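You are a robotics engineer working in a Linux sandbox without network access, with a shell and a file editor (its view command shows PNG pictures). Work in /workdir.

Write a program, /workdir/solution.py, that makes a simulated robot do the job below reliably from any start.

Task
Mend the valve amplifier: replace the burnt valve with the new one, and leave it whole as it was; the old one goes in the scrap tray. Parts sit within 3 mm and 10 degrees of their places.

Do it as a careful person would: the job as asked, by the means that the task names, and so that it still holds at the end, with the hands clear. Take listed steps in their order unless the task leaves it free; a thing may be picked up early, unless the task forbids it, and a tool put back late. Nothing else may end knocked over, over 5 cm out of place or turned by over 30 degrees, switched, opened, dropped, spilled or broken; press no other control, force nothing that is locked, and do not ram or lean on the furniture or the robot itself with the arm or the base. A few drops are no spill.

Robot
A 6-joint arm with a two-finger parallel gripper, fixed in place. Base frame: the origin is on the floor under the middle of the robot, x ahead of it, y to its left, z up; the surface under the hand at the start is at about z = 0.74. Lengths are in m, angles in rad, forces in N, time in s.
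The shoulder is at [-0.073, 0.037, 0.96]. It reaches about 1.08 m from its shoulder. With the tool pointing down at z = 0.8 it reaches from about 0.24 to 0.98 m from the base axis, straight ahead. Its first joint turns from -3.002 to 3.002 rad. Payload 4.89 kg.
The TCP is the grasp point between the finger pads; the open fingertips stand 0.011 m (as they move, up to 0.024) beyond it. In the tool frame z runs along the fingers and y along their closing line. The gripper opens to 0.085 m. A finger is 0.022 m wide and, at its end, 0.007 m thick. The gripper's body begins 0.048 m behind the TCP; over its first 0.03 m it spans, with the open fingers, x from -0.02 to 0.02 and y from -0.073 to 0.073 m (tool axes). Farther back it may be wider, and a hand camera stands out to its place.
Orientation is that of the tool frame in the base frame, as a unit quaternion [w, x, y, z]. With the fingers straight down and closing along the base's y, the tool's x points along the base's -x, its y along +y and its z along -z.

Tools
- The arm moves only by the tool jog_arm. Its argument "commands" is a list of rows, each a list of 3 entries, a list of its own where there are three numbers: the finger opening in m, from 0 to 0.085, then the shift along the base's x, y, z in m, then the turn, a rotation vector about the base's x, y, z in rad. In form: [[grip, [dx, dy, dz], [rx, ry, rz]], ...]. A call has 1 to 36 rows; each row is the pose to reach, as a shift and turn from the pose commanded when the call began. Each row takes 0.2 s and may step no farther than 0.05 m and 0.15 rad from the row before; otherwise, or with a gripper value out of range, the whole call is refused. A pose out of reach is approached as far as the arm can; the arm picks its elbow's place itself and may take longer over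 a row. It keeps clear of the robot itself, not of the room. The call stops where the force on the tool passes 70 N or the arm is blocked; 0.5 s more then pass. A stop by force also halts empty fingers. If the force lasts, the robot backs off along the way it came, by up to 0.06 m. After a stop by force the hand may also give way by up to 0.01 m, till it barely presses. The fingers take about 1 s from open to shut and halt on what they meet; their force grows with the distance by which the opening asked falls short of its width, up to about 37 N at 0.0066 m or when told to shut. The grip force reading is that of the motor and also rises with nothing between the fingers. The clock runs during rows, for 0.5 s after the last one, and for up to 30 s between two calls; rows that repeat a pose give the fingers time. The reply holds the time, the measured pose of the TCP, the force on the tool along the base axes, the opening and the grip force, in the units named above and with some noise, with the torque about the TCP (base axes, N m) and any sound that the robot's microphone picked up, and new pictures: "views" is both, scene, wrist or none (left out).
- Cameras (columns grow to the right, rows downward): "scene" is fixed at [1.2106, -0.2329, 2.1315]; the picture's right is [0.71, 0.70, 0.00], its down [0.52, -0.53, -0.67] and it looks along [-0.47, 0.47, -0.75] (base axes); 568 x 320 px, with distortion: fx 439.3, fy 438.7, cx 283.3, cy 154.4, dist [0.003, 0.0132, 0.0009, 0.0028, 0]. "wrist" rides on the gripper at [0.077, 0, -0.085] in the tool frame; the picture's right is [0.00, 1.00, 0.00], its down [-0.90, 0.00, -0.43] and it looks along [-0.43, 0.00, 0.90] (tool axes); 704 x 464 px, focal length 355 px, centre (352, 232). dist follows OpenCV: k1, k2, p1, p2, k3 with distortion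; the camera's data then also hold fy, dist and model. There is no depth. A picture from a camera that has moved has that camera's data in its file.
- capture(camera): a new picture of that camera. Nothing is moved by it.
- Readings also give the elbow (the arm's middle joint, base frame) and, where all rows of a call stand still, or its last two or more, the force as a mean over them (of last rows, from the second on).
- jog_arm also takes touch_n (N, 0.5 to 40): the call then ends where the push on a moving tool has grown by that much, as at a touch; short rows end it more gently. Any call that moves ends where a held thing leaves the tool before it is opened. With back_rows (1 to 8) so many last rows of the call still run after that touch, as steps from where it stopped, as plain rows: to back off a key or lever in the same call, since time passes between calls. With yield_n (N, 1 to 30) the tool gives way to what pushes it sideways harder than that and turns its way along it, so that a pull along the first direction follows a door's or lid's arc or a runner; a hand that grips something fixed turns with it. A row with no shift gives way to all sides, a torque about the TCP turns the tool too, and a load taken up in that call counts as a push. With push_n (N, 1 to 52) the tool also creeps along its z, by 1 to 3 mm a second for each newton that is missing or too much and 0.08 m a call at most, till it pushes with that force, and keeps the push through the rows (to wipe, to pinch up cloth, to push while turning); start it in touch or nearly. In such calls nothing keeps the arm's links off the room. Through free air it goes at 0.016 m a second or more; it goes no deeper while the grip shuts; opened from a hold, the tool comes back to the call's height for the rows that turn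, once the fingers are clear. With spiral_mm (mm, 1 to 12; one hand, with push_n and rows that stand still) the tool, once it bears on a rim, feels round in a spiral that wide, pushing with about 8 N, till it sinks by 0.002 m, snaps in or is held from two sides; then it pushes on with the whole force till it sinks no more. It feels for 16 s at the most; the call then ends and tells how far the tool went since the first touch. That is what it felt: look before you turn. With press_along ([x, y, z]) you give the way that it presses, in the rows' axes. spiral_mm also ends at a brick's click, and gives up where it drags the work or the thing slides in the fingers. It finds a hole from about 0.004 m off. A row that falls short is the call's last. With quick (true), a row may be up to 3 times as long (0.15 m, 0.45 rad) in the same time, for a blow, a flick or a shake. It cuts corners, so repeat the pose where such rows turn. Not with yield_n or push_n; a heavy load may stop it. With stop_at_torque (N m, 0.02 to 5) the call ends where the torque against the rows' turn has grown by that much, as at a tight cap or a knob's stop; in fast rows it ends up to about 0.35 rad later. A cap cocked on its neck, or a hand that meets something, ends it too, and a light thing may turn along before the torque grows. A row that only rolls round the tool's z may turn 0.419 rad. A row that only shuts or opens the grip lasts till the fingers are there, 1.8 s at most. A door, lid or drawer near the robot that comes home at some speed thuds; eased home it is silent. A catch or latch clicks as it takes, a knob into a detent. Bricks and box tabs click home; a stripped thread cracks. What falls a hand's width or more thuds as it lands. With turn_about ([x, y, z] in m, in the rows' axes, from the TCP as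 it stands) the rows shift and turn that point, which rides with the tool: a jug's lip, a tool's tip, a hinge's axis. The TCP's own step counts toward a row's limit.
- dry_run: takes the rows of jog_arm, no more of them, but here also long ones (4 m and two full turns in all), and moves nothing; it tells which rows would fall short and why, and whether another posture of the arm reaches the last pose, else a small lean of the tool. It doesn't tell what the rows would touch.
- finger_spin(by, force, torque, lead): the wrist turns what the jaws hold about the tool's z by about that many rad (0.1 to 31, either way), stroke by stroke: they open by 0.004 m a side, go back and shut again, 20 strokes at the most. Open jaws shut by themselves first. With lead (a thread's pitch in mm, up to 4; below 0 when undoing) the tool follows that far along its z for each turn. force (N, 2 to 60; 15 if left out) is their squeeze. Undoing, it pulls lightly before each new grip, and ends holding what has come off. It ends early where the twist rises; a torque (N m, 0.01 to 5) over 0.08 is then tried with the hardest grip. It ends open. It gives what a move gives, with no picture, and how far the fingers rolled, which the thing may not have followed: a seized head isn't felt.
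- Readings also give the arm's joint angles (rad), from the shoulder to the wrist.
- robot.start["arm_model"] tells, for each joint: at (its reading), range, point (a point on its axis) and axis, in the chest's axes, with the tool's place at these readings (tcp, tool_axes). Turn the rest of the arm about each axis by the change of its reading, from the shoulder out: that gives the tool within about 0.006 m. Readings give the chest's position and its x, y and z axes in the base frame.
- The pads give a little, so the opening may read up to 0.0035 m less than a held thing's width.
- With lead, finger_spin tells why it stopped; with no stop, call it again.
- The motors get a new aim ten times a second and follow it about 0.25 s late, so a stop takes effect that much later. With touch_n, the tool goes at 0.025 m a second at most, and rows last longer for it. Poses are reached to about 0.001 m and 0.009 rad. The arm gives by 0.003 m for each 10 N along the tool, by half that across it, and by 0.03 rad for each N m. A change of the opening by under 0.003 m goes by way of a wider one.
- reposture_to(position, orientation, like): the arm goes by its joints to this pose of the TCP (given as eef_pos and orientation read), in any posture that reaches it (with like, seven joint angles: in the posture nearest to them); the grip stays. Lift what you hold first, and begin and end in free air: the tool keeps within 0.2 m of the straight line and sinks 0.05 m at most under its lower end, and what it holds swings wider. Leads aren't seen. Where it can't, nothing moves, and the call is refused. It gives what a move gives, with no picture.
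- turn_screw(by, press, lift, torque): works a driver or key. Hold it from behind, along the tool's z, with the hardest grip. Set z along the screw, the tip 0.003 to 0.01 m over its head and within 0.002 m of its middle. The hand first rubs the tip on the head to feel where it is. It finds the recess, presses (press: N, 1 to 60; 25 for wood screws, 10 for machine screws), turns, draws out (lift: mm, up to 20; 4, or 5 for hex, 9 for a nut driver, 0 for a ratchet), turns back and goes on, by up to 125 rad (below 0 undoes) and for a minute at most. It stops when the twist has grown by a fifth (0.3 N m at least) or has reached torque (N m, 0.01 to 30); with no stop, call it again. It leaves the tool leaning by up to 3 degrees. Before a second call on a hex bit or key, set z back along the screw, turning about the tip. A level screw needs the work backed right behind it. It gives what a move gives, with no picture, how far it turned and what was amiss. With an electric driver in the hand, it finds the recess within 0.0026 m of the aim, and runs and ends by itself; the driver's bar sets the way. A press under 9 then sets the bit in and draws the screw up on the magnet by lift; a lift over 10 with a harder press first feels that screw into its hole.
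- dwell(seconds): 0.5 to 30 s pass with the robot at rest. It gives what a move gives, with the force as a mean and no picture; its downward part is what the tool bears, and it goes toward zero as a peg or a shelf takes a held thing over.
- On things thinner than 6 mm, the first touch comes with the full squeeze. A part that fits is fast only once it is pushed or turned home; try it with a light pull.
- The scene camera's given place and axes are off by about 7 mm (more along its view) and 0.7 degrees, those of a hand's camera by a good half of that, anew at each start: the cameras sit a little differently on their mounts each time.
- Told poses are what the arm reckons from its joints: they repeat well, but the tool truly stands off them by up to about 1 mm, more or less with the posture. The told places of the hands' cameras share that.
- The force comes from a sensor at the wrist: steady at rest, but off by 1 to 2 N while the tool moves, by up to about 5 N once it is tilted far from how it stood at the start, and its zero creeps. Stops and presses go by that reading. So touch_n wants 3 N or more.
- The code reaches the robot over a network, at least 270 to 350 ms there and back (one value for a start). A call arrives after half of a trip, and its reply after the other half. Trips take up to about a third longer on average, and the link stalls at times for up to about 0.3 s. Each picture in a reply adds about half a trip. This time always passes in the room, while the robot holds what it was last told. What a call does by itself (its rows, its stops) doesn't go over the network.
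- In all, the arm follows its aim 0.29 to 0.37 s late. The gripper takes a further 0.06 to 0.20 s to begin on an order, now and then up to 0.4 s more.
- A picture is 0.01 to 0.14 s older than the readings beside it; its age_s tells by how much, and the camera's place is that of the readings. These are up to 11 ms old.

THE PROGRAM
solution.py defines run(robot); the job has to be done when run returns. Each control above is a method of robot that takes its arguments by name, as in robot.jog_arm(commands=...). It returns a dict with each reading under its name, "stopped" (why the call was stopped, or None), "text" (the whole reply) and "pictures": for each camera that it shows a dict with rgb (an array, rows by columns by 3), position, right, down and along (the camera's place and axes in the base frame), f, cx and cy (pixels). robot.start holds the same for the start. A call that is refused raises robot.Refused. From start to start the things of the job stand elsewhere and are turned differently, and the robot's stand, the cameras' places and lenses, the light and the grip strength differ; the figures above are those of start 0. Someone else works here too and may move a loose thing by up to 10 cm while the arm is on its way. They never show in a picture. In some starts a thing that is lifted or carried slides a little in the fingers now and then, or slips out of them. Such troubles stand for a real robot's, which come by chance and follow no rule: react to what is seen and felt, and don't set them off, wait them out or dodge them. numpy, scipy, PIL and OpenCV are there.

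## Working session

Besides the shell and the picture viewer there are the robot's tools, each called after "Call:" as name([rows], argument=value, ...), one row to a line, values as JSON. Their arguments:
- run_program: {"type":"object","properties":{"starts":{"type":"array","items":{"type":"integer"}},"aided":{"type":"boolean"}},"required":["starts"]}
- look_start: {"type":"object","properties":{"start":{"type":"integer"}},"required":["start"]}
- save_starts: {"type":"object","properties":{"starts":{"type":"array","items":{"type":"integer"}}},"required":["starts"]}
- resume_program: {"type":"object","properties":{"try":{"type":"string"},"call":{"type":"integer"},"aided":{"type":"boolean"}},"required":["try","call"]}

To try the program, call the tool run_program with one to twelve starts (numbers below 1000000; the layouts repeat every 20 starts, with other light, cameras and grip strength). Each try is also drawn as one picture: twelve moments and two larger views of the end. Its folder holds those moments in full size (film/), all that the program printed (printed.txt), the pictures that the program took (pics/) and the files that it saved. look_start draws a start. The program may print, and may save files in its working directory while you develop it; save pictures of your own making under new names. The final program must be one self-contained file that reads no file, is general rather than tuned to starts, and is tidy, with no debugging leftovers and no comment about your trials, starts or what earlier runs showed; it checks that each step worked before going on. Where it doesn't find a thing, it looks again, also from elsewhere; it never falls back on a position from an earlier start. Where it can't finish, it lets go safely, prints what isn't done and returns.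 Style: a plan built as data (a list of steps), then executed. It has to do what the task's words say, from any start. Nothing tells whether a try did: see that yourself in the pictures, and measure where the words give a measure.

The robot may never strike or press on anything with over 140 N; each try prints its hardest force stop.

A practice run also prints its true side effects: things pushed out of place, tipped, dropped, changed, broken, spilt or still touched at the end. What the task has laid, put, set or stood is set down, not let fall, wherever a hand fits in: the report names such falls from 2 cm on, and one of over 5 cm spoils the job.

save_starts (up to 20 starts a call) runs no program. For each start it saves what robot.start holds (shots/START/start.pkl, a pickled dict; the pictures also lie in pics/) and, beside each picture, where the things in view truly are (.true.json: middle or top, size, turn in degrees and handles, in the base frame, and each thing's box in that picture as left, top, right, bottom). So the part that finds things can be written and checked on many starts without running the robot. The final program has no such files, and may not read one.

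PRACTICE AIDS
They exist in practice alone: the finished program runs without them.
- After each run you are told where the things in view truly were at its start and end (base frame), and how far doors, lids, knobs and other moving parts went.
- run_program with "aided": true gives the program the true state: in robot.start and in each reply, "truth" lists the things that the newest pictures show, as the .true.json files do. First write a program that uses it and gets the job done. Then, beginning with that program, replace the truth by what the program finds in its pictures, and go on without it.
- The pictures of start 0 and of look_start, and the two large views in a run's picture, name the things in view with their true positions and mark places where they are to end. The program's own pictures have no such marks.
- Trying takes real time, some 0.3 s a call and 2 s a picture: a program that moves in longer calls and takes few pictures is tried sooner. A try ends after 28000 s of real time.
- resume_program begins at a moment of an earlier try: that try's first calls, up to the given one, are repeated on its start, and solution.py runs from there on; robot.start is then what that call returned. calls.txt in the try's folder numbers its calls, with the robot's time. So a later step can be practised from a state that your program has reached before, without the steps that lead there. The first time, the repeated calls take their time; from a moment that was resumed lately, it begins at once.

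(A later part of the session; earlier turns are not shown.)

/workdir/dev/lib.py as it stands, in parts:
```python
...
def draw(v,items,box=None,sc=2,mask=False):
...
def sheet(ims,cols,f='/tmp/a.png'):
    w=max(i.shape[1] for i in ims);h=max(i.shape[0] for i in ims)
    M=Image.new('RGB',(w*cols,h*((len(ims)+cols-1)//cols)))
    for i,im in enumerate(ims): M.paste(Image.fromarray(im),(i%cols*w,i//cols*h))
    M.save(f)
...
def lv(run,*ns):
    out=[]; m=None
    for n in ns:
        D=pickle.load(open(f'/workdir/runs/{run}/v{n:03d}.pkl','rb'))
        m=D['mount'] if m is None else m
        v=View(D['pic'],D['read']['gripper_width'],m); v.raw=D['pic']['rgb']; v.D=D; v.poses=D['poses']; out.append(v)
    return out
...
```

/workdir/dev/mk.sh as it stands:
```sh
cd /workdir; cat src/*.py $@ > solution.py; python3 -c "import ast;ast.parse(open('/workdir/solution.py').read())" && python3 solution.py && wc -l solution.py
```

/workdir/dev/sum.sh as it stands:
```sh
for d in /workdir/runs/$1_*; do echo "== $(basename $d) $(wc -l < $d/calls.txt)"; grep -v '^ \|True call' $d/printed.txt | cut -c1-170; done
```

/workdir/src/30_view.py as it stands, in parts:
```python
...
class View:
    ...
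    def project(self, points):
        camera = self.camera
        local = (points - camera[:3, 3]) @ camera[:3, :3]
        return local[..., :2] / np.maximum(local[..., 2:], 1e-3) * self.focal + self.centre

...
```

```bash
cd /workdir; export OMP_NUM_THREADS=1; cat > /tmp/a1.py <<'E'
exec(open('/workdir/dev/lib.py').read())
import re
ims=[]
for run,first in (('024_start148',155),('024_start153',39),('024_start145',124)):
    ns=sorted(int(f[-7:-4]) for f in glob.glob(f'runs/{run}/v*.pkl'))
    ns=[n for n in ns if n>=first][:5]
    vs=lv(run,*ns); print(run,ns)
    t=[x for x in vs[-1].D['truth'] if x['name']=='valve cage'][-1]; print(t)
    for v in (vs[0],vs[3],vs[4]):
        c=np.clip(v.project(np.array(t['centre'])),110,(704-110,464-110))
        ims.append(draw(v,[],(c[0]-110,c[1]-110,c[0]+110,c[1]+110)))
sheet(ims,3)
E
python3 /tmp/a1.py; nproc; uptime
```

```text
024_start148 [155, 157, 159, 161, 163]
{'name': 'valve cage', 'centre': [0.363, 0.486, 0.796], 'size': [0.213, 0.056, 0.116], 'yaw': -12.0, 'tilt': 113, 'foot_top_z': [0.729, 0.863]}
024_start153 [39, 41, 43, 45, 47]
{'name': 'valve cage', 'centre': [0.299, 0.333, 0.781], 'size': [0.213, 0.056, 0.116], 'yaw': -13.0, 'tilt': 114, 'foot_top_z': [0.732, 0.83]}
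024_start145 [124, 126, 128, 130, 132]
{'name': 'valve cage', 'centre': [0.435, 0.579, 0.832], 'size': [0.213, 0.056, 0.116], 'yaw': -1.0, 'tilt': 21, 'foot_top_z': [0.74, 0.924]}
1
 21:24:02 up  7:21,  0 users,  load average: 0.58, 1.28, 1.57
```

View /tmp/a.png

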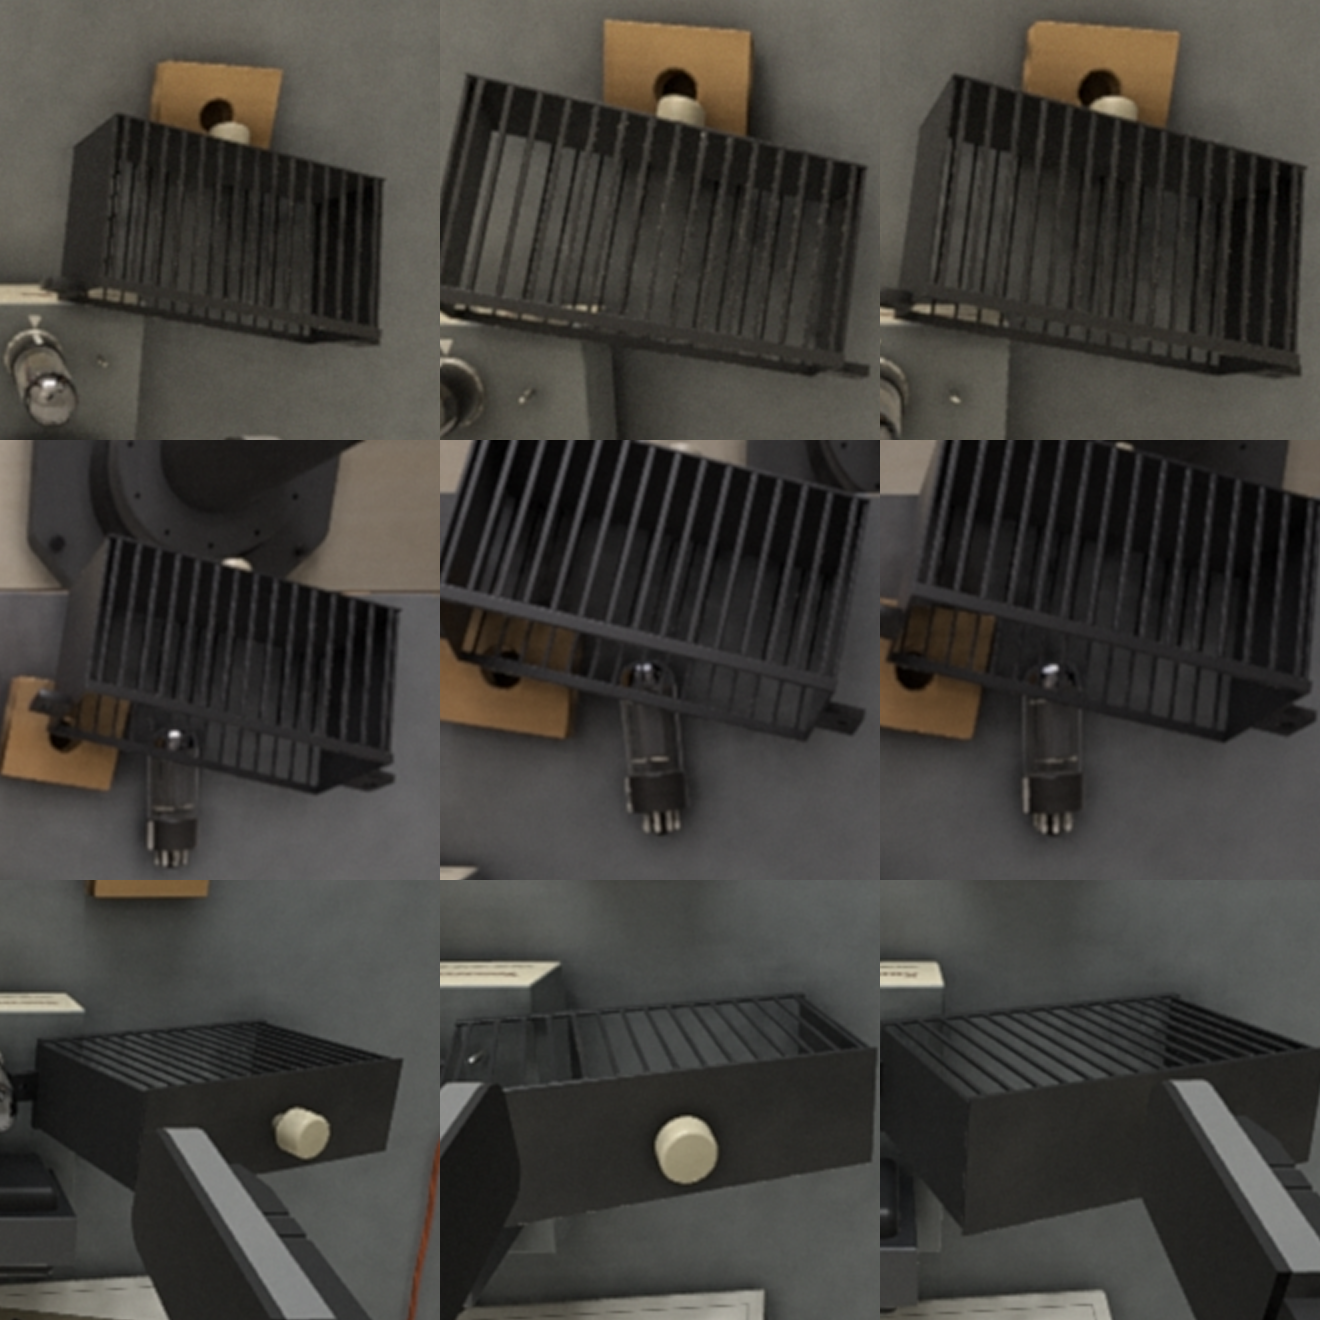

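```bash
cd /workdir; grep -n 'valve cage \[' runs/024_start142/printed.txt | cut -c1-140 | head -20; grep -n 'fit examine\|fit regauge\|choose' runs/024_start142/printed.txt | cut -c1-170 | head; grep -n 'valve cage \[' runs/024_start147/printed.txt | cut -c1-140 | head -5; awk '/> take_cage_off/{f=1} f' runs/024_start147/printed.txt | grep jog | head -14 | cut -c1-150
```

```text
4:   pic 2 valve [0.434, 0.534, 0.786] 28.0 0 | valve cage [0.48, 0.62, 0.854] 0.0 0 | burnt valve [0.538, 0.62, 0.832] 0.0 0 | scrap [0.63,
72:   pic 39 valve cage [0.063, 0.606, 0.769] -142.0 92
119:   pic 67 valve cage [0.074, 0.591, 0.863] -141.0 38
127:   pic 73 valve cage [-0.3, 0.551, 0.829] -179.0 12
138:   pic 82 valve cage [-0.301, 0.56, 0.798] -180.0 0
305:   pic 175 valve cage [0.479, 0.62, 0.95] -180.0 0
311:   pic 178 valve cage [0.479, 0.621, 0.882] -180.0 0
324:   pic 187 valve cage [0.48, 0.62, 0.854] -180.0 0
46:  choose cage ([479.6, 620.8, 918.0, 90.0, 0.0, 0.0], [-0.0, -0.0, 122.5, 90.0, 0.0, 0.0]) 0.0
101:  choose cage ([102.2, 555.7, 782.3, -52.2, -44.2, -0.0], [-0.0, 12.2, 122.3, -89.9, 45.8, -0.0]) 0.1
120:  fit regauge cage 0.01 [25.4, 653.3, 904.2, 85.9, 29.5, 29.7] d [-0.0, 0.1, -0.3, -0.5, -0.0, 0.0]
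128:  fit regauge cage 0.31 [-301.2, 561.4, 767.3, 0.3, 0.2, 0.7] d [-0.3, -0.6, -2.2, 0.1, 0.3, 0.8]
151:  choose burnt valve ([551.6, 615.0, 857.2, 157.5, 57.3, 0.0], [-0.0, -15.1, 71.7, 90.0, 57.3, 0.0]) 0.1
172:  fit regauge burnt_valve 0.66 [569.0, 482.6, 820.0, -69.6, 69.2, -69.0] d [1.1, -0.1, 0.3, 1.4, -0.9, -0.3]
192:  choose new valve ([433.3, 534.5, 819.0, 118.4, 0.0, 0.0], [0.0, 0.0, 79.0, 90.0, 0.0, 0.0]) 0.0
239:  choose new valve ([433.3, 534.4, 819.0, 117.9, 0.0, -0.0], [0.0, 0.0, 79.0, 90.0, 0.0, 0.0]) 0.0
257:  fit regauge valve 0.8 [536.9, 621.2, 835.5, 0.8, 0.0, -0.0] d [0.1, -0.6, 0.2, 0.8, -0.1, 0.1]
264:  fit regauge valve 0.67 [537.1, 621.5, 813.2, -0.3, 0.1, -0.2] d [-0.1, 0.0, -0.4, -0.2, 0.1, -0.0]
4:   pic 2 valve [0.506, 0.365, 0.786] 44.0 0 | valve cage [0.48, 0.47, 0.854] 0.0 0 | burnt valve [0.538, 0.47, 0.832] 0.0 0 | scrap [0.63,
73:   pic 40 valve cage [0.362, -0.013, 0.028] 173.0 90
   jog 24 t 64.0 1  [504.4, 331.7, 953.4, 91.0, 14.1, 0.1] w 0.042 0.1 F [-0.24, -0.26, -0.95]  
   jog 25 t 66.2 6  [479.7, 468.5, 968.5, 90.0, -0.2, -0.2] w 0.0423 0.1 F [-0.6, -0.5, -0.8]  
   jog 27 t 67.8 1  [479.7, 468.4, 968.5, 90.0, -0.2, -0.2] w 0.0423 0.1 F [0.0, 0.2, -0.3]  
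   jog 28 t 71.3 13 4 [480.0, 468.6, 918.1, 90.0, -0.2, -0.1] w 0.042 0.0 F [-0.9, 0.0, -0.1]  
   jog 30 t 72.8 1  [480.0, 468.6, 918.3, 90.0, -0.2, -0.2] w 0.042 0.1 F [-0.6, 0.1, -0.7]  
   jog 31 t 74.5 1  [480.3, 468.7, 918.4, 90.0, 0.1, 0.2] w 0.022 25.9 F [0.15, 0.37, 0.05]  
   jog 32 t 76.8 7  [479.9, 468.8, 943.1, 90.0, -0.0, 0.2] w 0.022 25.6 F [-0.4, 0.0, -3.2] pop 
   jog 33 t 79.2 6  [480.0, 468.6, 1013.4, 90.0, -0.0, 0.2] w 0.022 26.2 F [0.0, 0.0, -3.4]  
   jog 34 t 80.3 1  [479.8, 468.5, 1022.6, 90.0, 0.0, 0.3] w 0.022 26.0 F [-0.1, 0.3, -2.3]  
   jog 35 t 86.6 22  [379.8, 505.2, 1052.8, 90.0, 0.1, 0.1] w 0.0 20.9 F [-0.01, 0.28, -0.35] thud, thud, thud 
   jog 36 t 88.3 1  [379.8, 505.2, 1052.8, 90.0, 0.1, 0.1] w 0.0423 0.1 F [-0.31, 0.1, -0.29]  
   jog 37 t 90.4 6  [379.5, 505.3, 1072.2, 90.0, 0.1, 0.1] w 0.0423 0.0 F [-0.2, 0.1, 0.0]  
   jog 38 t 92.2 1  [379.5, 505.3, 1072.2, 90.0, 0.1, 0.1] w 0.0853 0.1 F [-0.32, 0.04, -0.28]  
   jog 39 t 94.5 7  [480.2, 388.8, 1120.1, 89.8, -11.4, 0.2] w 0.0853 0.0 F [-0.6, 1.1, 0.0]  
```

```bash
cd /workdir; sh dev/mk.sh dev/trace.py
```

```text
1627 solution.py
```

Call:
run_program(starts=[160,161,162,163,164,165,166,167,168,169,170,171])

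```text
start 160: the program ran to its end; ended at 322 s after 134 calls; force stops 0; side effects: none; picture: runs/025_start160/film.png
truly, at the start (base frame, m): valve middle [0.472, 0.57, 0.832], turned 0.0 degrees; valve middle [0.53, 0.57, 0.832], turned 0.0 degrees; valve middle [0.479, 0.462, 0.786], turned 72.0 degrees; valve cage middle [0.53, 0.57, 0.854], turned 0.0 degrees; burnt valve middle [0.588, 0.57, 0.832], turned 0.0 degrees; scrap top [0.68, 0.43, 0.744], turned 0.0 degrees; blue power lead middle [0.04, 0.722, 0.742]; orange power lead middle [0.11, 0.752, 0.742]; green power plug middle [-0.013, 0.78, 0.745], turned 0.0 degrees; blue power plug middle [0.023, 0.84, 0.745], turned 0.0 degrees; blue power plug middle [0.057, 0.84, 0.745], turned 0.0 degrees; orange power plug middle [0.093, 0.9, 0.745], turned 0.0 degrees; orange power plug middle [0.127, 0.9, 0.745], turned 0.0 degrees
truly, at the end (base frame, m): valve middle [0.472, 0.57, 0.832], turned 0.0 degrees; valve middle [0.53, 0.57, 0.832], turned 0.0 degrees; valve middle [0.588, 0.57, 0.832], turned 0.0 degrees; valve cage middle [0.53, 0.57, 0.854], turned 0.0 degrees; burnt valve middle [0.668, 0.421, 0.759], turned -88.0 degrees; scrap top [0.68, 0.43, 0.744], turned 0.0 degrees; scrap tray middle [0.68, 0.43, 0.756], turned 0.0 degrees; amplifier chassis middle [0.53, 0.603, 0.799], turned 0.0 degrees; valve stand middle [0.36, 0.44, 0.752], turned 0.0 degrees

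start 161: the program ran to its end; ended at 460 s after 178 calls; force stops 0; side effects: none; picture: runs/025_start161/film.png
truly, at the start (base frame, m): valve middle [0.372, 0.47, 0.832], turned 0.0 degrees; valve middle [0.43, 0.47, 0.832], turned 0.0 degrees; valve middle [0.379, 0.292, 0.755], turned 49.0 degrees; valve cage middle [0.43, 0.47, 0.854], turned 0.0 degrees; burnt valve middle [0.488, 0.47, 0.832], turned 0.0 degrees; scrap top [0.58, 0.33, 0.744], turned 0.0 degrees; scrap tray middle [0.58, 0.33, 0.756], turned 0.0 degrees; valve stand middle [0.292, 0.349, 0.752], turned 32.0 degrees; amplifier chassis middle [0.43, 0.504, 0.799], turned 0.0 degrees
truly, at the end (base frame, m): valve middle [0.372, 0.47, 0.832], turned 0.0 degrees; valve middle [0.43, 0.47, 0.832], turned 0.0 degrees; valve middle [0.488, 0.47, 0.832], turned 1.0 degrees; valve cage middle [0.43, 0.47, 0.854], turned 0.0 degrees; burnt valve middle [0.568, 0.323, 0.759], turned -87.0 degrees; scrap top [0.58, 0.33, 0.744], turned 0.0 degrees; valve stand middle [0.293, 0.349, 0.752], turned 32.0 degrees; scrap tray middle [0.58, 0.33, 0.756], turned 0.0 degrees; amplifier chassis middle [0.43, 0.504, 0.799], turned 0.0 degrees

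start 162: the program ran to its end; ended at 281 s after 124 calls; force stops 0; side effects: none; picture: runs/025_start162/film.png
truly, at the start (base frame, m): valve middle [0.422, 0.62, 0.832], turned 0.0 degrees; valve middle [0.48, 0.62, 0.832], turned 0.0 degrees; valve middle [0.434, 0.533, 0.786], turned 28.0 degrees; valve cage middle [0.48, 0.62, 0.854], turned 0.0 degrees; burnt valve middle [0.538, 0.62, 0.832], turned 0.0 degrees; scrap top [0.63, 0.48, 0.744], turned 0.0 degrees; scrap tray middle [0.63, 0.48, 0.756], turned 0.0 degrees; valve stand middle [0.31, 0.49, 0.752], turned 0.0 degrees; amplifier chassis middle [0.48, 0.653, 0.799], turned 0.0 degrees
truly, at the end (base frame, m): valve middle [0.422, 0.62, 0.832], turned 0.0 degrees; valve middle [0.48, 0.62, 0.832], turned 0.0 degrees; valve middle [0.538, 0.62, 0.832], turned 0.0 degrees; valve cage middle [0.48, 0.62, 0.854], turned 0.0 degrees; burnt valve middle [0.617, 0.48, 0.759], turned -81.0 degrees; scrap top [0.63, 0.48, 0.744], turned 0.0 degrees; scrap tray middle [0.63, 0.48, 0.756], turned 0.0 degrees; amplifier chassis middle [0.48, 0.653, 0.799], turned 0.0 degrees; valve stand middle [0.31, 0.49, 0.752], turned 0.0 degrees

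start 163: the program ran to its end; ended at 335 s after 137 calls; force stops 0; side effects: none; picture: runs/025_start163/film.png
truly, at the start (base frame, m): valve middle [0.522, 0.57, 0.832], turned 0.0 degrees; valve middle [0.58, 0.57, 0.832], turned 0.0 degrees; valve middle [0.535, 0.48, 0.786], turned 177.0 degrees; valve cage middle [0.58, 0.57, 0.854], turned 0.0 degrees; burnt valve middle [0.638, 0.57, 0.832], turned 0.0 degrees; scrap top [0.73, 0.43, 0.744], turned 0.0 degrees; valve stand middle [0.41, 0.44, 0.752], turned 0.0 degrees
truly, at the end (base frame, m): valve middle [0.522, 0.57, 0.832], turned 0.0 degrees; valve middle [0.58, 0.57, 0.832], turned 0.0 degrees; valve middle [0.638, 0.57, 0.832], turned 0.0 degrees; valve cage middle [0.58, 0.57, 0.854], turned 0.0 degrees; burnt valve middle [0.743, 0.437, 0.759], turned 92.0 degrees; scrap top [0.73, 0.43, 0.744], turned 0.0 degrees; scrap tray middle [0.73, 0.43, 0.756], turned 0.0 degrees; amplifier chassis middle [0.58, 0.603, 0.799], turned 0.0 degrees; valve stand middle [0.41, 0.44, 0.752], turned 0.0 degrees

start 164: the program ran to its end; ended at 441 s after 182 calls; force stops 0; side effects: none; picture: runs/025_start164/film.png
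truly, at the start (base frame, m): valve middle [0.422, 0.62, 0.832], turned 0.0 degrees; valve middle [0.48, 0.62, 0.832], turned 0.0 degrees; valve middle [0.442, 0.53, 0.755], turned -70.0 degrees; valve cage middle [0.48, 0.62, 0.854], turned 0.0 degrees; burnt valve middle [0.538, 0.62, 0.832], turned 0.0 degrees; scrap top [0.63, 0.48, 0.744], turned 0.0 degrees
truly, at the end (base frame, m): valve middle [0.422, 0.62, 0.832], turned 0.0 degrees; valve middle [0.48, 0.62, 0.832], turned 0.0 degrees; valve middle [0.538, 0.62, 0.832], turned 0.0 degrees; valve cage middle [0.48, 0.62, 0.854], turned 0.0 degrees; burnt valve middle [0.618, 0.471, 0.759], turned -88.0 degrees; scrap top [0.63, 0.48, 0.744], turned 0.0 degrees; valve stand middle [0.379, 0.474, 0.752], turned -8.0 degrees; scrap tray middle [0.63, 0.48, 0.756], turned 0.0 degrees; amplifier chassis middle [0.48, 0.653, 0.799], turned 0.0 degrees

start 165: the program ran to its end; ended at 332 s after 134 calls; force stops 0; side effects: none; picture: runs/025_start165/film.png
truly, at the start (base frame, m): valve middle [0.572, 0.57, 0.832], turned 0.0 degrees; valve middle [0.63, 0.57, 0.832], turned 0.0 degrees; valve middle [0.556, 0.433, 0.786], turned -32.0 degrees; valve cage middle [0.63, 0.57, 0.854], turned 0.0 degrees; burnt valve middle [0.688, 0.57, 0.832], turned 0.0 degrees; scrap top [0.645, 0.426, 0.744], turned 95.0 degrees
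truly, at the end (base frame, m): valve middle [0.572, 0.57, 0.832], turned 0.0 degrees; valve middle [0.63, 0.57, 0.832], turned 0.0 degrees; valve middle [0.688, 0.57, 0.832], turned 0.0 degrees; valve cage middle [0.63, 0.57, 0.854], turned 0.0 degrees; burnt valve middle [0.636, 0.44, 0.759], turned -172.0 degrees; scrap top [0.645, 0.426, 0.744], turned 95.0 degrees; scrap tray middle [0.645, 0.426, 0.756], turned 95.0 degrees; amplifier chassis middle [0.63, 0.603, 0.799], turned 0.0 degrees; valve stand middle [0.46, 0.44, 0.752], turned 0.0 degrees

start 166: the program ran to its end; ended at 348 s after 145 calls; force stops 0; side effects: none; picture: runs/025_start166/film.png
truly, at the start (base frame, m): valve middle [0.422, 0.52, 0.832], turned 0.0 degrees; valve middle [0.48, 0.52, 0.832], turned 0.0 degrees; valve middle [0.228, 0.379, 0.786], turned -123.0 degrees; valve cage middle [0.48, 0.52, 0.854], turned 0.0 degrees; burnt valve middle [0.538, 0.52, 0.832], turned 0.0 degrees; scrap top [0.63, 0.38, 0.744], turned 0.0 degrees; amplifier chassis middle [0.48, 0.553, 0.799], turned 0.0 degrees; valve stand middle [0.31, 0.39, 0.752], turned 0.0 degrees; leaflet middle [0.395, 0.789, 0.873], turned -3.0 degrees
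truly, at the end (base frame, m): valve middle [0.422, 0.52, 0.832], turned 0.0 degrees; valve middle [0.48, 0.52, 0.832], turned 0.0 degrees; valve middle [0.538, 0.52, 0.832], turned 0.0 degrees; valve cage middle [0.48, 0.52, 0.854], turned 0.0 degrees; burnt valve middle [0.617, 0.39, 0.759], turned 78.0 degrees; scrap top [0.63, 0.38, 0.744], turned 0.0 degrees; scrap tray middle [0.63, 0.38, 0.756], turned 0.0 degrees; amplifier chassis middle [0.48, 0.553, 0.799], turned 0.0 degrees; valve stand middle [0.31, 0.39, 0.752], turned 0.0 degrees

start 167: the program ran to its end; ended at 329 s after 139 calls; force stops 0; side effects: none; picture: runs/025_start167/film.png
truly, at the start (base frame, m): valve middle [0.422, 0.47, 0.832], turned 0.0 degrees; valve middle [0.48, 0.47, 0.832], turned 0.0 degrees; valve middle [0.506, 0.365, 0.786], turned 44.0 degrees; valve cage middle [0.48, 0.47, 0.854], turned 0.0 degrees; burnt valve middle [0.538, 0.47, 0.832], turned 0.0 degrees; scrap top [0.63, 0.33, 0.744], turned 0.0 degrees
truly, at the end (base frame, m): valve middle [0.422, 0.47, 0.832], turned 0.0 degrees; valve middle [0.48, 0.47, 0.832], turned 0.0 degrees; valve middle [0.538, 0.47, 0.832], turned 0.0 degrees; valve cage middle [0.48, 0.47, 0.854], turned 0.0 degrees; burnt valve middle [0.617, 0.338, 0.759], turned 78.0 degrees; scrap top [0.63, 0.33, 0.744], turned 0.0 degrees; scrap tray middle [0.63, 0.33, 0.756], turned 0.0 degrees; amplifier chassis middle [0.48, 0.503, 0.799], turned 0.0 degrees; valve stand middle [0.31, 0.34, 0.752], turned 0.0 degrees

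start 168: the program ran to its end; ended at 317 s after 131 calls; force stops 0; side effects: none; picture: runs/025_start168/film.png
truly, at the start (base frame, m): valve middle [0.472, 0.57, 0.832], turned 0.0 degrees; valve middle [0.53, 0.57, 0.832], turned 0.0 degrees; valve middle [0.279, 0.527, 0.786], turned -175.0 degrees; valve cage middle [0.53, 0.57, 0.854], turned 0.0 degrees; burnt valve middle [0.588, 0.57, 0.832], turned 0.0 degrees; scrap top [0.68, 0.43, 0.744], turned 0.0 degrees
truly, at the end (base frame, m): valve middle [0.472, 0.57, 0.832], turned 0.0 degrees; valve middle [0.53, 0.57, 0.832], turned 0.0 degrees; valve middle [0.588, 0.57, 0.832], turned 0.0 degrees; valve cage middle [0.53, 0.57, 0.854], turned 0.0 degrees; burnt valve middle [0.668, 0.43, 0.76], turned -89.0 degrees; scrap top [0.68, 0.43, 0.744], turned 0.0 degrees; scrap tray middle [0.68, 0.43, 0.756], turned 0.0 degrees; amplifier chassis middle [0.53, 0.604, 0.799], turned 0.0 degrees; valve stand middle [0.36, 0.44, 0.752], turned 0.0 degrees

start 169: the program ran to its end; ended at 350 s after 138 calls; force stops 0; side effects: none; picture: runs/025_start169/film.png
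truly, at the start (base frame, m): valve middle [0.522, 0.62, 0.832], turned 0.0 degrees; valve middle [0.58, 0.62, 0.832], turned 0.0 degrees; valve middle [0.487, 0.474, 0.786], turned 143.0 degrees; valve cage middle [0.58, 0.62, 0.854], turned 0.0 degrees; burnt valve middle [0.638, 0.62, 0.832], turned 0.0 degrees; scrap top [0.73, 0.48, 0.744], turned 0.0 degrees
truly, at the end (base frame, m): valve middle [0.522, 0.62, 0.832], turned 0.0 degrees; valve middle [0.58, 0.62, 0.832], turned 0.0 degrees; valve middle [0.638, 0.62, 0.832], turned 0.0 degrees; valve cage middle [0.58, 0.62, 0.854], turned 0.0 degrees; burnt valve middle [0.744, 0.49, 0.759], turned 91.0 degrees; scrap top [0.73, 0.48, 0.744], turned 0.0 degrees; scrap tray middle [0.73, 0.48, 0.756], turned 0.0 degrees; amplifier chassis middle [0.58, 0.654, 0.799], turned 0.0 degrees; valve stand middle [0.41, 0.49, 0.752], turned 0.0 degrees

start 170: the program ran to its end; ended at 367 s after 143 calls; force stops 0; side effects: none; picture: runs/025_start170/film.png
truly, at the start (base frame, m): valve middle [0.472, 0.57, 0.832], turned 0.0 degrees; valve middle [0.53, 0.57, 0.832], turned 0.0 degrees; valve middle [0.248, 0.532, 0.786], turned -142.0 degrees; valve cage middle [0.53, 0.57, 0.854], turned 0.0 degrees; burnt valve middle [0.588, 0.57, 0.832], turned 0.0 degrees; scrap top [0.549, 0.444, 0.744], turned 8.0 degrees; scrap tray middle [0.549, 0.444, 0.756], turned 8.0 degrees; valve stand middle [0.36, 0.44, 0.752], turned 0.0 degrees
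truly, at the end (base frame, m): valve middle [0.472, 0.57, 0.832], turned 0.0 degrees; valve middle [0.53, 0.57, 0.832], turned 0.0 degrees; valve middle [0.588, 0.57, 0.832], turned 0.0 degrees; valve cage middle [0.53, 0.57, 0.854], turned 0.0 degrees; burnt valve middle [0.561, 0.454, 0.759], turned 101.0 degrees; scrap top [0.549, 0.444, 0.744], turned 8.0 degrees; scrap tray middle [0.549, 0.444, 0.756], turned 8.0 degrees; amplifier chassis middle [0.53, 0.603, 0.799], turned 0.0 degrees; valve stand middle [0.36, 0.44, 0.752], turned 0.0 degrees

start 171: the program ran to its end; ended at 373 s after 145 calls; force stops 0; side effects: none; picture: runs/025_start171/film.png
truly, at the start (base frame, m): valve middle [0.372, 0.57, 0.832], turned 0.0 degrees; valve middle [0.43, 0.57, 0.832], turned 0.0 degrees; valve middle [0.143, 0.405, 0.786], turned -156.0 degrees; valve cage middle [0.43, 0.57, 0.854], turned 0.0 degrees; burnt valve middle [0.488, 0.57, 0.832], turned 0.0 degrees; scrap top [0.48, 0.452, 0.744], turned -174.0 degrees; scrap tray middle [0.48, 0.452, 0.756], turned -174.0 degrees
truly, at the end (base frame, m): valve middle [0.372, 0.57, 0.832], turned 0.0 degrees; valve middle [0.43, 0.57, 0.832], turned 0.0 degrees; valve middle [0.488, 0.57, 0.832], turned 0.0 degrees; valve cage middle [0.43, 0.57, 0.854], turned 0.0 degrees; burnt valve middle [0.492, 0.462, 0.759], turned 99.0 degrees; scrap top [0.48, 0.452, 0.744], turned -174.0 degrees; scrap tray middle [0.48, 0.452, 0.756], turned -174.0 degrees; amplifier chassis middle [0.43, 0.604, 0.799], turned 0.0 degrees; valve stand middle [0.26, 0.44, 0.752], turned 0.0 degrees
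```

```bash
cd /workdir; sh dev/sum.sh 025; grep -c DEV runs/025_*/printed.txt
```

```text
== 025_start160 134
The new valve sits 0.3 mm and 0.1 degrees off.
The cage sits 0.2 mm and 0.0 degrees off.
Done.
== 025_start161 178
The new valve sits 0.1 mm and 0.1 degrees off.
The cage sits 0.1 mm and 0.1 degrees off.
Done.
== 025_start162 124
The new valve sits 0.1 mm and 0.2 degrees off.
The cage sits 0.4 mm and 0.3 degrees off.
Done.
== 025_start163 137
The new valve sits 0.1 mm and 0.1 degrees off.
The cage sits 0.4 mm and 0.3 degrees off.
Done.
== 025_start164 182
The new valve sits 0.1 mm and 0.3 degrees off.
The cage sits 0.2 mm and 0.1 degrees off.
Done.
== 025_start165 134
The new valve sits 0.3 mm and 0.6 degrees off.
The cage sits 0.5 mm and 0.2 degrees off.
Done.
== 025_start166 145
The new valve sits 0.1 mm and 0.2 degrees off.
The cage sits 0.3 mm and 0.2 degrees off.
Done.
== 025_start167 139
The new valve sits 0.1 mm and 0.2 degrees off.
The cage sits 0.2 mm and 0.1 degrees off.
Done.
== 025_start168 131
The new valve sits 0.1 mm and 0.2 degrees off.
The cage sits 0.4 mm and 0.2 degrees off.
Done.
== 025_start169 138
The new valve sits 0.2 mm and 0.3 degrees off.
The cage sits 0.3 mm and 0.1 degrees off.
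Done.
== 025_start170 143
The new valve sits 0.3 mm and 0.2 degrees off.
The cage sits 0.6 mm and 0.2 degrees off.
Done.
== 025_start171 145
The new valve sits 0.1 mm and 0.2 degrees off.
The cage sits 0.4 mm and 0.5 degrees off.
Done.
runs/025_start160/printed.txt:0
runs/025_start161/printed.txt:2
runs/025_start162/printed.txt:0
runs/025_start163/printed.txt:0
runs/025_start164/printed.txt:0
runs/025_start165/printed.txt:4
runs/025_start166/printed.txt:1
runs/025_start167/printed.txt:0
runs/025_start168/printed.txt:1
runs/025_start169/printed.txt:1
runs/025_start170/printed.txt:0
runs/025_start171/printed.txt:1
```

View /workdir/runs/025_start161/film.png

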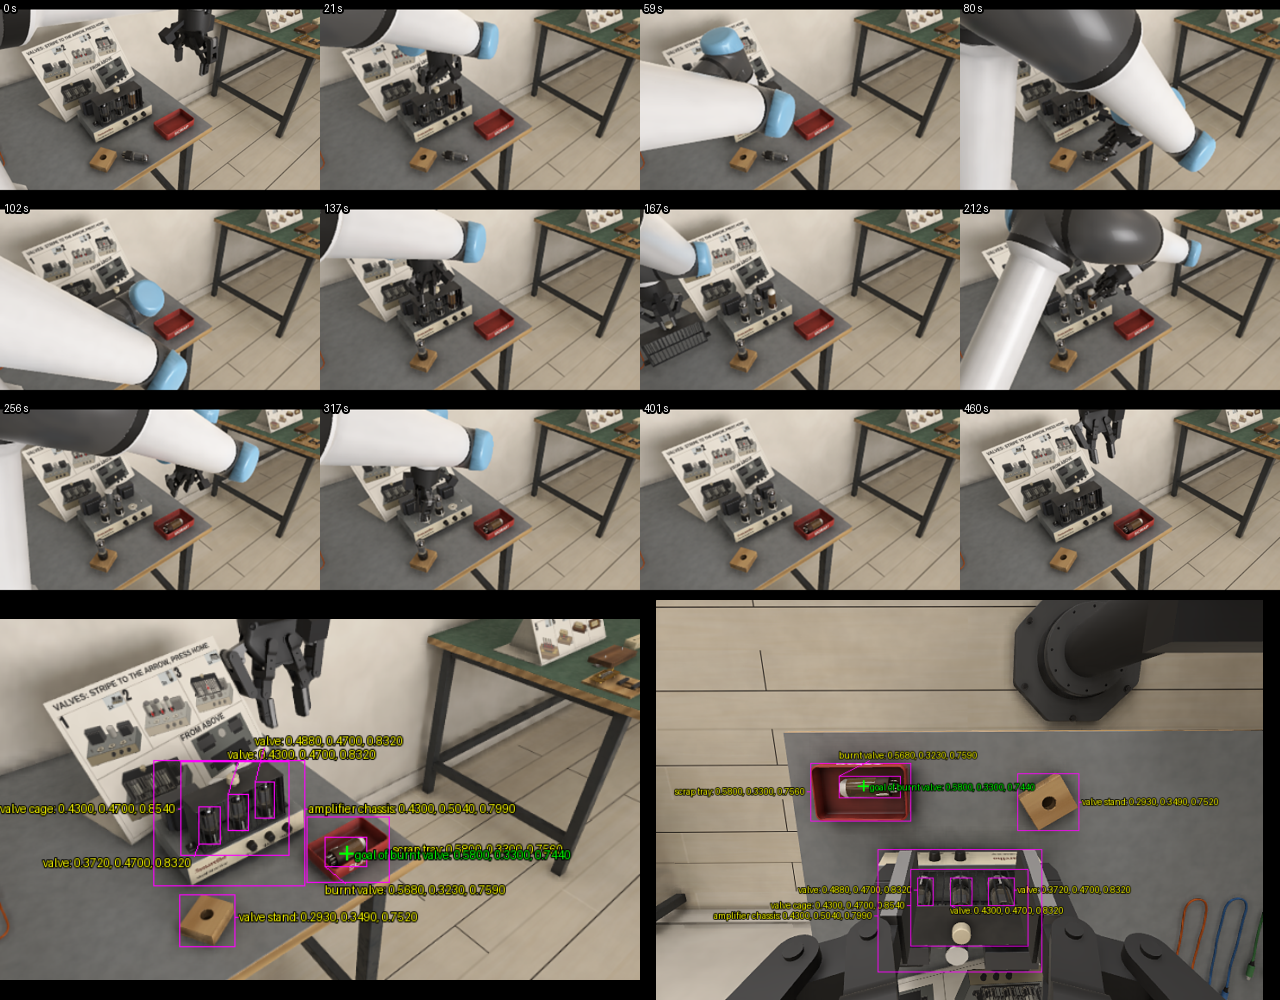

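Call:
run_program(starts=[172,173,174,175,176,177,178,179,5181,7304,9215,4420])

```text
start 172: the program ran to its end; ended at 326 s after 136 calls; force stops 0; side effects: none; picture: runs/026_start172/film.png
truly, at the start (base frame, m): valve middle [0.372, 0.67, 0.832], turned 0.0 degrees; valve middle [0.43, 0.67, 0.832], turned 0.0 degrees; valve middle [0.416, 0.524, 0.786], turned -143.0 degrees; valve cage middle [0.43, 0.67, 0.854], turned 0.0 degrees; burnt valve middle [0.488, 0.67, 0.832], turned 0.0 degrees; scrap top [0.58, 0.53, 0.744], turned 0.0 degrees; scrap tray middle [0.58, 0.53, 0.756], turned 0.0 degrees
truly, at the end (base frame, m): valve middle [0.372, 0.67, 0.832], turned 0.0 degrees; valve middle [0.43, 0.67, 0.832], turned 0.0 degrees; valve middle [0.488, 0.67, 0.832], turned 0.0 degrees; valve cage middle [0.43, 0.67, 0.854], turned 0.0 degrees; burnt valve middle [0.568, 0.521, 0.759], turned -87.0 degrees; scrap top [0.58, 0.53, 0.744], turned 0.0 degrees; scrap tray middle [0.58, 0.53, 0.756], turned 0.0 degrees; amplifier chassis middle [0.43, 0.704, 0.799], turned 0.0 degrees; valve stand middle [0.26, 0.54, 0.752], turned 0.0 degrees

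start 173: the program ran to its end; ended at 348 s after 138 calls; force stops 0; side effects: none; picture: runs/026_start173/film.png
truly, at the start (base frame, m): valve middle [0.472, 0.52, 0.832], turned 0.0 degrees; valve middle [0.53, 0.52, 0.832], turned 0.0 degrees; valve middle [0.293, 0.477, 0.786], turned 75.0 degrees; valve cage middle [0.53, 0.52, 0.854], turned 0.0 degrees; burnt valve middle [0.588, 0.52, 0.832], turned 0.0 degrees; scrap top [0.503, 0.377, 0.744], turned -132.0 degrees; valve stand middle [0.36, 0.39, 0.752], turned 0.0 degrees
truly, at the end (base frame, m): valve middle [0.472, 0.52, 0.832], turned 0.0 degrees; valve middle [0.53, 0.52, 0.832], turned 0.0 degrees; valve middle [0.588, 0.52, 0.832], turned 1.0 degrees; valve cage middle [0.53, 0.52, 0.854], turned 0.0 degrees; burnt valve middle [0.518, 0.381, 0.759], turned -54.0 degrees; scrap top [0.503, 0.377, 0.744], turned -132.0 degrees; scrap tray middle [0.503, 0.377, 0.756], turned -132.0 degrees; amplifier chassis middle [0.53, 0.553, 0.799], turned 0.0 degrees; valve stand middle [0.36, 0.39, 0.752], turned 0.0 degrees

start 174: the program ran to its end; ended at 331 s after 138 calls; force stops 0; side effects: none; picture: runs/026_start174/film.png
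truly, at the start (base frame, m): valve middle [0.422, 0.67, 0.832], turned 0.0 degrees; valve middle [0.48, 0.67, 0.832], turned 0.0 degrees; valve middle [0.459, 0.561, 0.786], turned 79.0 degrees; valve cage middle [0.48, 0.67, 0.854], turned 0.0 degrees; burnt valve middle [0.538, 0.67, 0.832], turned 0.0 degrees; scrap top [0.63, 0.53, 0.744], turned 0.0 degrees; valve stand middle [0.31, 0.54, 0.752], turned 0.0 degrees
truly, at the end (base frame, m): valve middle [0.422, 0.67, 0.832], turned 0.0 degrees; valve middle [0.48, 0.67, 0.832], turned 0.0 degrees; valve middle [0.538, 0.67, 0.832], turned 0.0 degrees; valve cage middle [0.48, 0.67, 0.854], turned 0.0 degrees; burnt valve middle [0.618, 0.523, 0.759], turned -88.0 degrees; scrap top [0.63, 0.53, 0.744], turned 0.0 degrees; scrap tray middle [0.63, 0.53, 0.756], turned 0.0 degrees; amplifier chassis middle [0.48, 0.703, 0.799], turned 0.0 degrees; valve stand middle [0.31, 0.54, 0.752], turned 0.0 degrees

start 175: the program ran to its end; ended at 661 s after 280 calls; force stops 0; side effects: none; picture: runs/026_start175/film.png
truly, at the start (base frame, m): valve middle [0.472, 0.52, 0.832], turned 0.0 degrees; valve middle [0.53, 0.52, 0.832], turned 0.0 degrees; valve cage middle [0.53, 0.52, 0.854], turned 0.0 degrees; burnt valve middle [0.588, 0.52, 0.832], turned 0.0 degrees; scrap top [0.68, 0.38, 0.744], turned 0.0 degrees
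truly, at the end (base frame, m): valve middle [0.472, 0.52, 0.832], turned 0.0 degrees; valve middle [0.53, 0.52, 0.832], turned 0.0 degrees; valve middle [0.588, 0.52, 0.832], turned 0.0 degrees; valve cage middle [0.53, 0.52, 0.854], turned 0.0 degrees; burnt valve middle [0.666, 0.389, 0.759], turned 78.0 degrees; scrap top [0.68, 0.38, 0.744], turned 0.0 degrees; scrap tray middle [0.68, 0.38, 0.756], turned 0.0 degrees; amplifier chassis middle [0.53, 0.553, 0.799], turned 0.0 degrees

start 176: the program ran to its end; ended at 326 s after 132 calls; force stops 0; side effects: none; picture: runs/026_start176/film.png
truly, at the start (base frame, m): valve middle [0.522, 0.67, 0.832], turned 0.0 degrees; valve middle [0.58, 0.67, 0.832], turned 0.0 degrees; valve middle [0.283, 0.6, 0.786], turned -38.0 degrees; valve cage middle [0.58, 0.67, 0.854], turned 0.0 degrees; burnt valve middle [0.638, 0.67, 0.832], turned 0.0 degrees; scrap top [0.59, 0.523, 0.744], turned -96.0 degrees
truly, at the end (base frame, m): valve middle [0.522, 0.67, 0.832], turned 0.0 degrees; valve middle [0.58, 0.67, 0.832], turned 0.0 degrees; valve middle [0.638, 0.67, 0.832], turned 0.0 degrees; valve cage middle [0.58, 0.67, 0.854], turned 0.0 degrees; burnt valve middle [0.59, 0.536, 0.759], turned 176.0 degrees; scrap top [0.59, 0.523, 0.744], turned -96.0 degrees; scrap tray middle [0.59, 0.523, 0.756], turned -96.0 degrees; amplifier chassis middle [0.58, 0.703, 0.799], turned 0.0 degrees; valve stand middle [0.41, 0.54, 0.752], turned 0.0 degrees

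start 177: the program ran to its end; ended at 333 s after 132 calls; force stops 0; side effects: none; picture: runs/026_start177/film.png
truly, at the start (base frame, m): valve middle [0.522, 0.52, 0.832], turned 0.0 degrees; valve middle [0.58, 0.52, 0.832], turned 0.0 degrees; valve middle [0.309, 0.466, 0.786], turned -139.0 degrees; valve cage middle [0.58, 0.52, 0.854], turned 0.0 degrees; burnt valve middle [0.638, 0.52, 0.832], turned 0.0 degrees; scrap top [0.73, 0.38, 0.744], turned 0.0 degrees; valve stand middle [0.41, 0.39, 0.752], turned 0.0 degrees
truly, at the end (base frame, m): valve middle [0.522, 0.52, 0.832], turned 0.0 degrees; valve middle [0.58, 0.52, 0.832], turned 0.0 degrees; valve middle [0.638, 0.52, 0.832], turned 0.0 degrees; valve cage middle [0.58, 0.52, 0.854], turned 0.0 degrees; burnt valve middle [0.743, 0.379, 0.759], turned 90.0 degrees; scrap top [0.73, 0.38, 0.744], turned 0.0 degrees; scrap tray middle [0.73, 0.38, 0.756], turned 0.0 degrees; amplifier chassis middle [0.58, 0.554, 0.799], turned 0.0 degrees; valve stand middle [0.41, 0.39, 0.752], turned 0.0 degrees

start 178: the program ran to its end; ended at 322 s after 137 calls; force stops 0; side effects: none; picture: runs/026_start178/film.png
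truly, at the start (base frame, m): valve middle [0.372, 0.62, 0.832], turned 0.0 degrees; valve middle [0.43, 0.62, 0.832], turned 0.0 degrees; valve middle [0.172, 0.525, 0.786], turned -61.0 degrees; valve cage middle [0.43, 0.62, 0.854], turned 0.0 degrees; burnt valve middle [0.488, 0.62, 0.832], turned 0.0 degrees; scrap top [0.58, 0.48, 0.744], turned 0.0 degrees
truly, at the end (base frame, m): valve middle [0.372, 0.62, 0.832], turned 0.0 degrees; valve middle [0.43, 0.62, 0.832], turned 0.0 degrees; valve middle [0.488, 0.62, 0.832], turned 0.0 degrees; valve cage middle [0.43, 0.62, 0.854], turned 0.0 degrees; burnt valve middle [0.566, 0.488, 0.759], turned 78.0 degrees; scrap top [0.58, 0.48, 0.744], turned 0.0 degrees; scrap tray middle [0.58, 0.48, 0.756], turned 0.0 degrees; amplifier chassis middle [0.43, 0.653, 0.799], turned 0.0 degrees; valve stand middle [0.26, 0.49, 0.752], turned 0.0 degrees

start 179: the program ran to its end; ended at 350 s after 143 calls; force stops 0; side effects: none; picture: runs/026_start179/film.png
truly, at the start (base frame, m): valve middle [0.522, 0.62, 0.832], turned 0.0 degrees; valve middle [0.58, 0.62, 0.832], turned 0.0 degrees; valve middle [0.5, 0.509, 0.786], turned 124.0 degrees; valve cage middle [0.58, 0.62, 0.854], turned 0.0 degrees; scrap top [0.73, 0.48, 0.744], turned 0.0 degrees; valve stand middle [0.41, 0.49, 0.752], turned 0.0 degrees; blue power lead middle [0.09, 0.772, 0.742]; orange power lead middle [0.16, 0.802, 0.742]
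truly, at the end (base frame, m): valve middle [0.522, 0.62, 0.832], turned 0.0 degrees; valve middle [0.58, 0.62, 0.832], turned 0.0 degrees; valve middle [0.638, 0.62, 0.832], turned 0.0 degrees; valve cage middle [0.58, 0.62, 0.854], turned 0.0 degrees; burnt valve middle [0.744, 0.489, 0.759], turned 92.0 degrees; scrap top [0.73, 0.48, 0.744], turned 0.0 degrees; scrap tray middle [0.73, 0.48, 0.756], turned 0.0 degrees; amplifier chassis middle [0.58, 0.653, 0.799], turned 0.0 degrees; valve stand middle [0.41, 0.49, 0.752], turned 0.0 degrees

start 5181: the program ran to its end; ended at 506 s after 196 calls; force stops 0; side effects: none; picture: runs/026_start5181/film.png
truly, at the start (base frame, m): valve middle [0.372, 0.47, 0.832], turned 0.0 degrees; valve middle [0.43, 0.47, 0.832], turned 0.0 degrees; valve middle [0.379, 0.292, 0.755], turned 49.0 degrees; valve cage middle [0.43, 0.47, 0.854], turned 0.0 degrees; burnt valve middle [0.488, 0.47, 0.832], turned 0.0 degrees; scrap top [0.58, 0.33, 0.744], turned 0.0 degrees; amplifier chassis middle [0.43, 0.503, 0.799], turned 0.0 degrees; valve stand middle [0.292, 0.349, 0.752], turned 32.0 degrees; scrap tray middle [0.58, 0.33, 0.756], turned 0.0 degrees
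truly, at the end (base frame, m): valve middle [0.372, 0.47, 0.832], turned 0.0 degrees; valve middle [0.43, 0.47, 0.832], turned 0.0 degrees; valve middle [0.488, 0.47, 0.832], turned 0.0 degrees; valve cage middle [0.43, 0.47, 0.854], turned 0.0 degrees; burnt valve middle [0.566, 0.332, 0.759], turned -82.0 degrees; scrap top [0.58, 0.33, 0.744], turned 0.0 degrees; valve stand middle [0.293, 0.349, 0.752], turned 32.0 degrees; scrap tray middle [0.58, 0.33, 0.756], turned 0.0 degrees; amplifier chassis middle [0.43, 0.503, 0.799], turned 0.0 degrees

start 7304: the program ran to its end; ended at 389 s after 172 calls; force stops 0; side effects: none; picture: runs/026_start7304/film.png
truly, at the start (base frame, m): valve middle [0.422, 0.62, 0.832], turned 0.0 degrees; valve middle [0.48, 0.62, 0.832], turned 0.0 degrees; valve middle [0.442, 0.53, 0.755], turned -70.0 degrees; valve cage middle [0.48, 0.62, 0.854], turned 0.0 degrees; burnt valve middle [0.538, 0.62, 0.832], turned 0.0 degrees; scrap top [0.63, 0.48, 0.744], turned 0.0 degrees; blue power lead middle [-0.01, 0.772, 0.742]; orange power lead middle [0.06, 0.802, 0.742]; blue power plug middle [0.007, 0.89, 0.745], turned 0.0 degrees; blue power plug middle [-0.027, 0.89, 0.745], turned 0.0 degrees; valve stand middle [0.384, 0.474, 0.752], turned -8.0 degrees
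truly, at the end (base frame, m): valve middle [0.422, 0.62, 0.832], turned 0.0 degrees; valve middle [0.48, 0.62, 0.832], turned 0.0 degrees; valve middle [0.538, 0.62, 0.832], turned 0.0 degrees; valve cage middle [0.48, 0.62, 0.854], turned 0.0 degrees; burnt valve middle [0.618, 0.48, 0.759], turned -88.0 degrees; scrap top [0.63, 0.48, 0.744], turned 0.0 degrees; valve stand middle [0.385, 0.473, 0.752], turned -8.0 degrees; scrap tray middle [0.63, 0.48, 0.756], turned 0.0 degrees; amplifier chassis middle [0.48, 0.653, 0.799], turned 0.0 degrees

start 9215: the program ran to its end; ended at 689 s after 292 calls; force stops 0; side effects: none; picture: runs/026_start9215/film.png
truly, at the start (base frame, m): valve middle [0.472, 0.52, 0.832], turned 0.0 degrees; valve middle [0.53, 0.52, 0.832], turned 0.0 degrees; valve middle [0.372, 0.591, 0.756], turned 154.0 degrees; valve cage middle [0.53, 0.52, 0.854], turned 0.0 degrees; burnt valve middle [0.588, 0.52, 0.832], turned 0.0 degrees; scrap top [0.68, 0.38, 0.744], turned 0.0 degrees; scrap tray middle [0.68, 0.38, 0.756], turned 0.0 degrees; valve stand middle [0.311, 0.507, 0.752], turned -25.0 degrees
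truly, at the end (base frame, m): valve middle [0.472, 0.52, 0.832], turned 0.0 degrees; valve middle [0.53, 0.52, 0.832], turned 0.0 degrees; valve middle [0.588, 0.52, 0.832], turned 0.0 degrees; valve cage middle [0.53, 0.52, 0.854], turned 0.0 degrees; burnt valve middle [0.669, 0.373, 0.759], turned -88.0 degrees; scrap top [0.68, 0.38, 0.744], turned 0.0 degrees; scrap tray middle [0.68, 0.38, 0.756], turned 0.0 degrees; amplifier chassis middle [0.53, 0.554, 0.799], turned 0.0 degrees

start 4420: the program ran to its end; ended at 526 s after 193 calls; force stops 0; side effects: none; picture: runs/026_start4420/film.png
truly, at the start (base frame, m): valve middle [0.472, 0.57, 0.832], turned 0.0 degrees; valve middle [0.53, 0.57, 0.832], turned 0.0 degrees; valve middle [0.479, 0.462, 0.786], turned 72.0 degrees; valve cage middle [0.53, 0.57, 0.854], turned 0.0 degrees; burnt valve middle [0.588, 0.57, 0.832], turned 0.0 degrees; scrap top [0.68, 0.43, 0.744], turned 0.0 degrees; valve stand middle [0.36, 0.44, 0.752], turned 0.0 degrees; amplifier chassis middle [0.53, 0.603, 0.799], turned 0.0 degrees
truly, at the end (base frame, m): valve middle [0.472, 0.57, 0.832], turned 0.0 degrees; valve middle [0.53, 0.57, 0.832], turned 0.0 degrees; valve middle [0.588, 0.57, 0.832], turned 0.0 degrees; valve cage middle [0.53, 0.57, 0.854], turned 0.0 degrees; burnt valve middle [0.667, 0.422, 0.759], turned -88.0 degrees; scrap top [0.68, 0.43, 0.744], turned 0.0 degrees; scrap tray middle [0.68, 0.43, 0.756], turned 0.0 degrees; amplifier chassis middle [0.53, 0.603, 0.799], turned 0.0 degrees; valve stand middle [0.36, 0.44, 0.752], turned 0.0 degrees
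```

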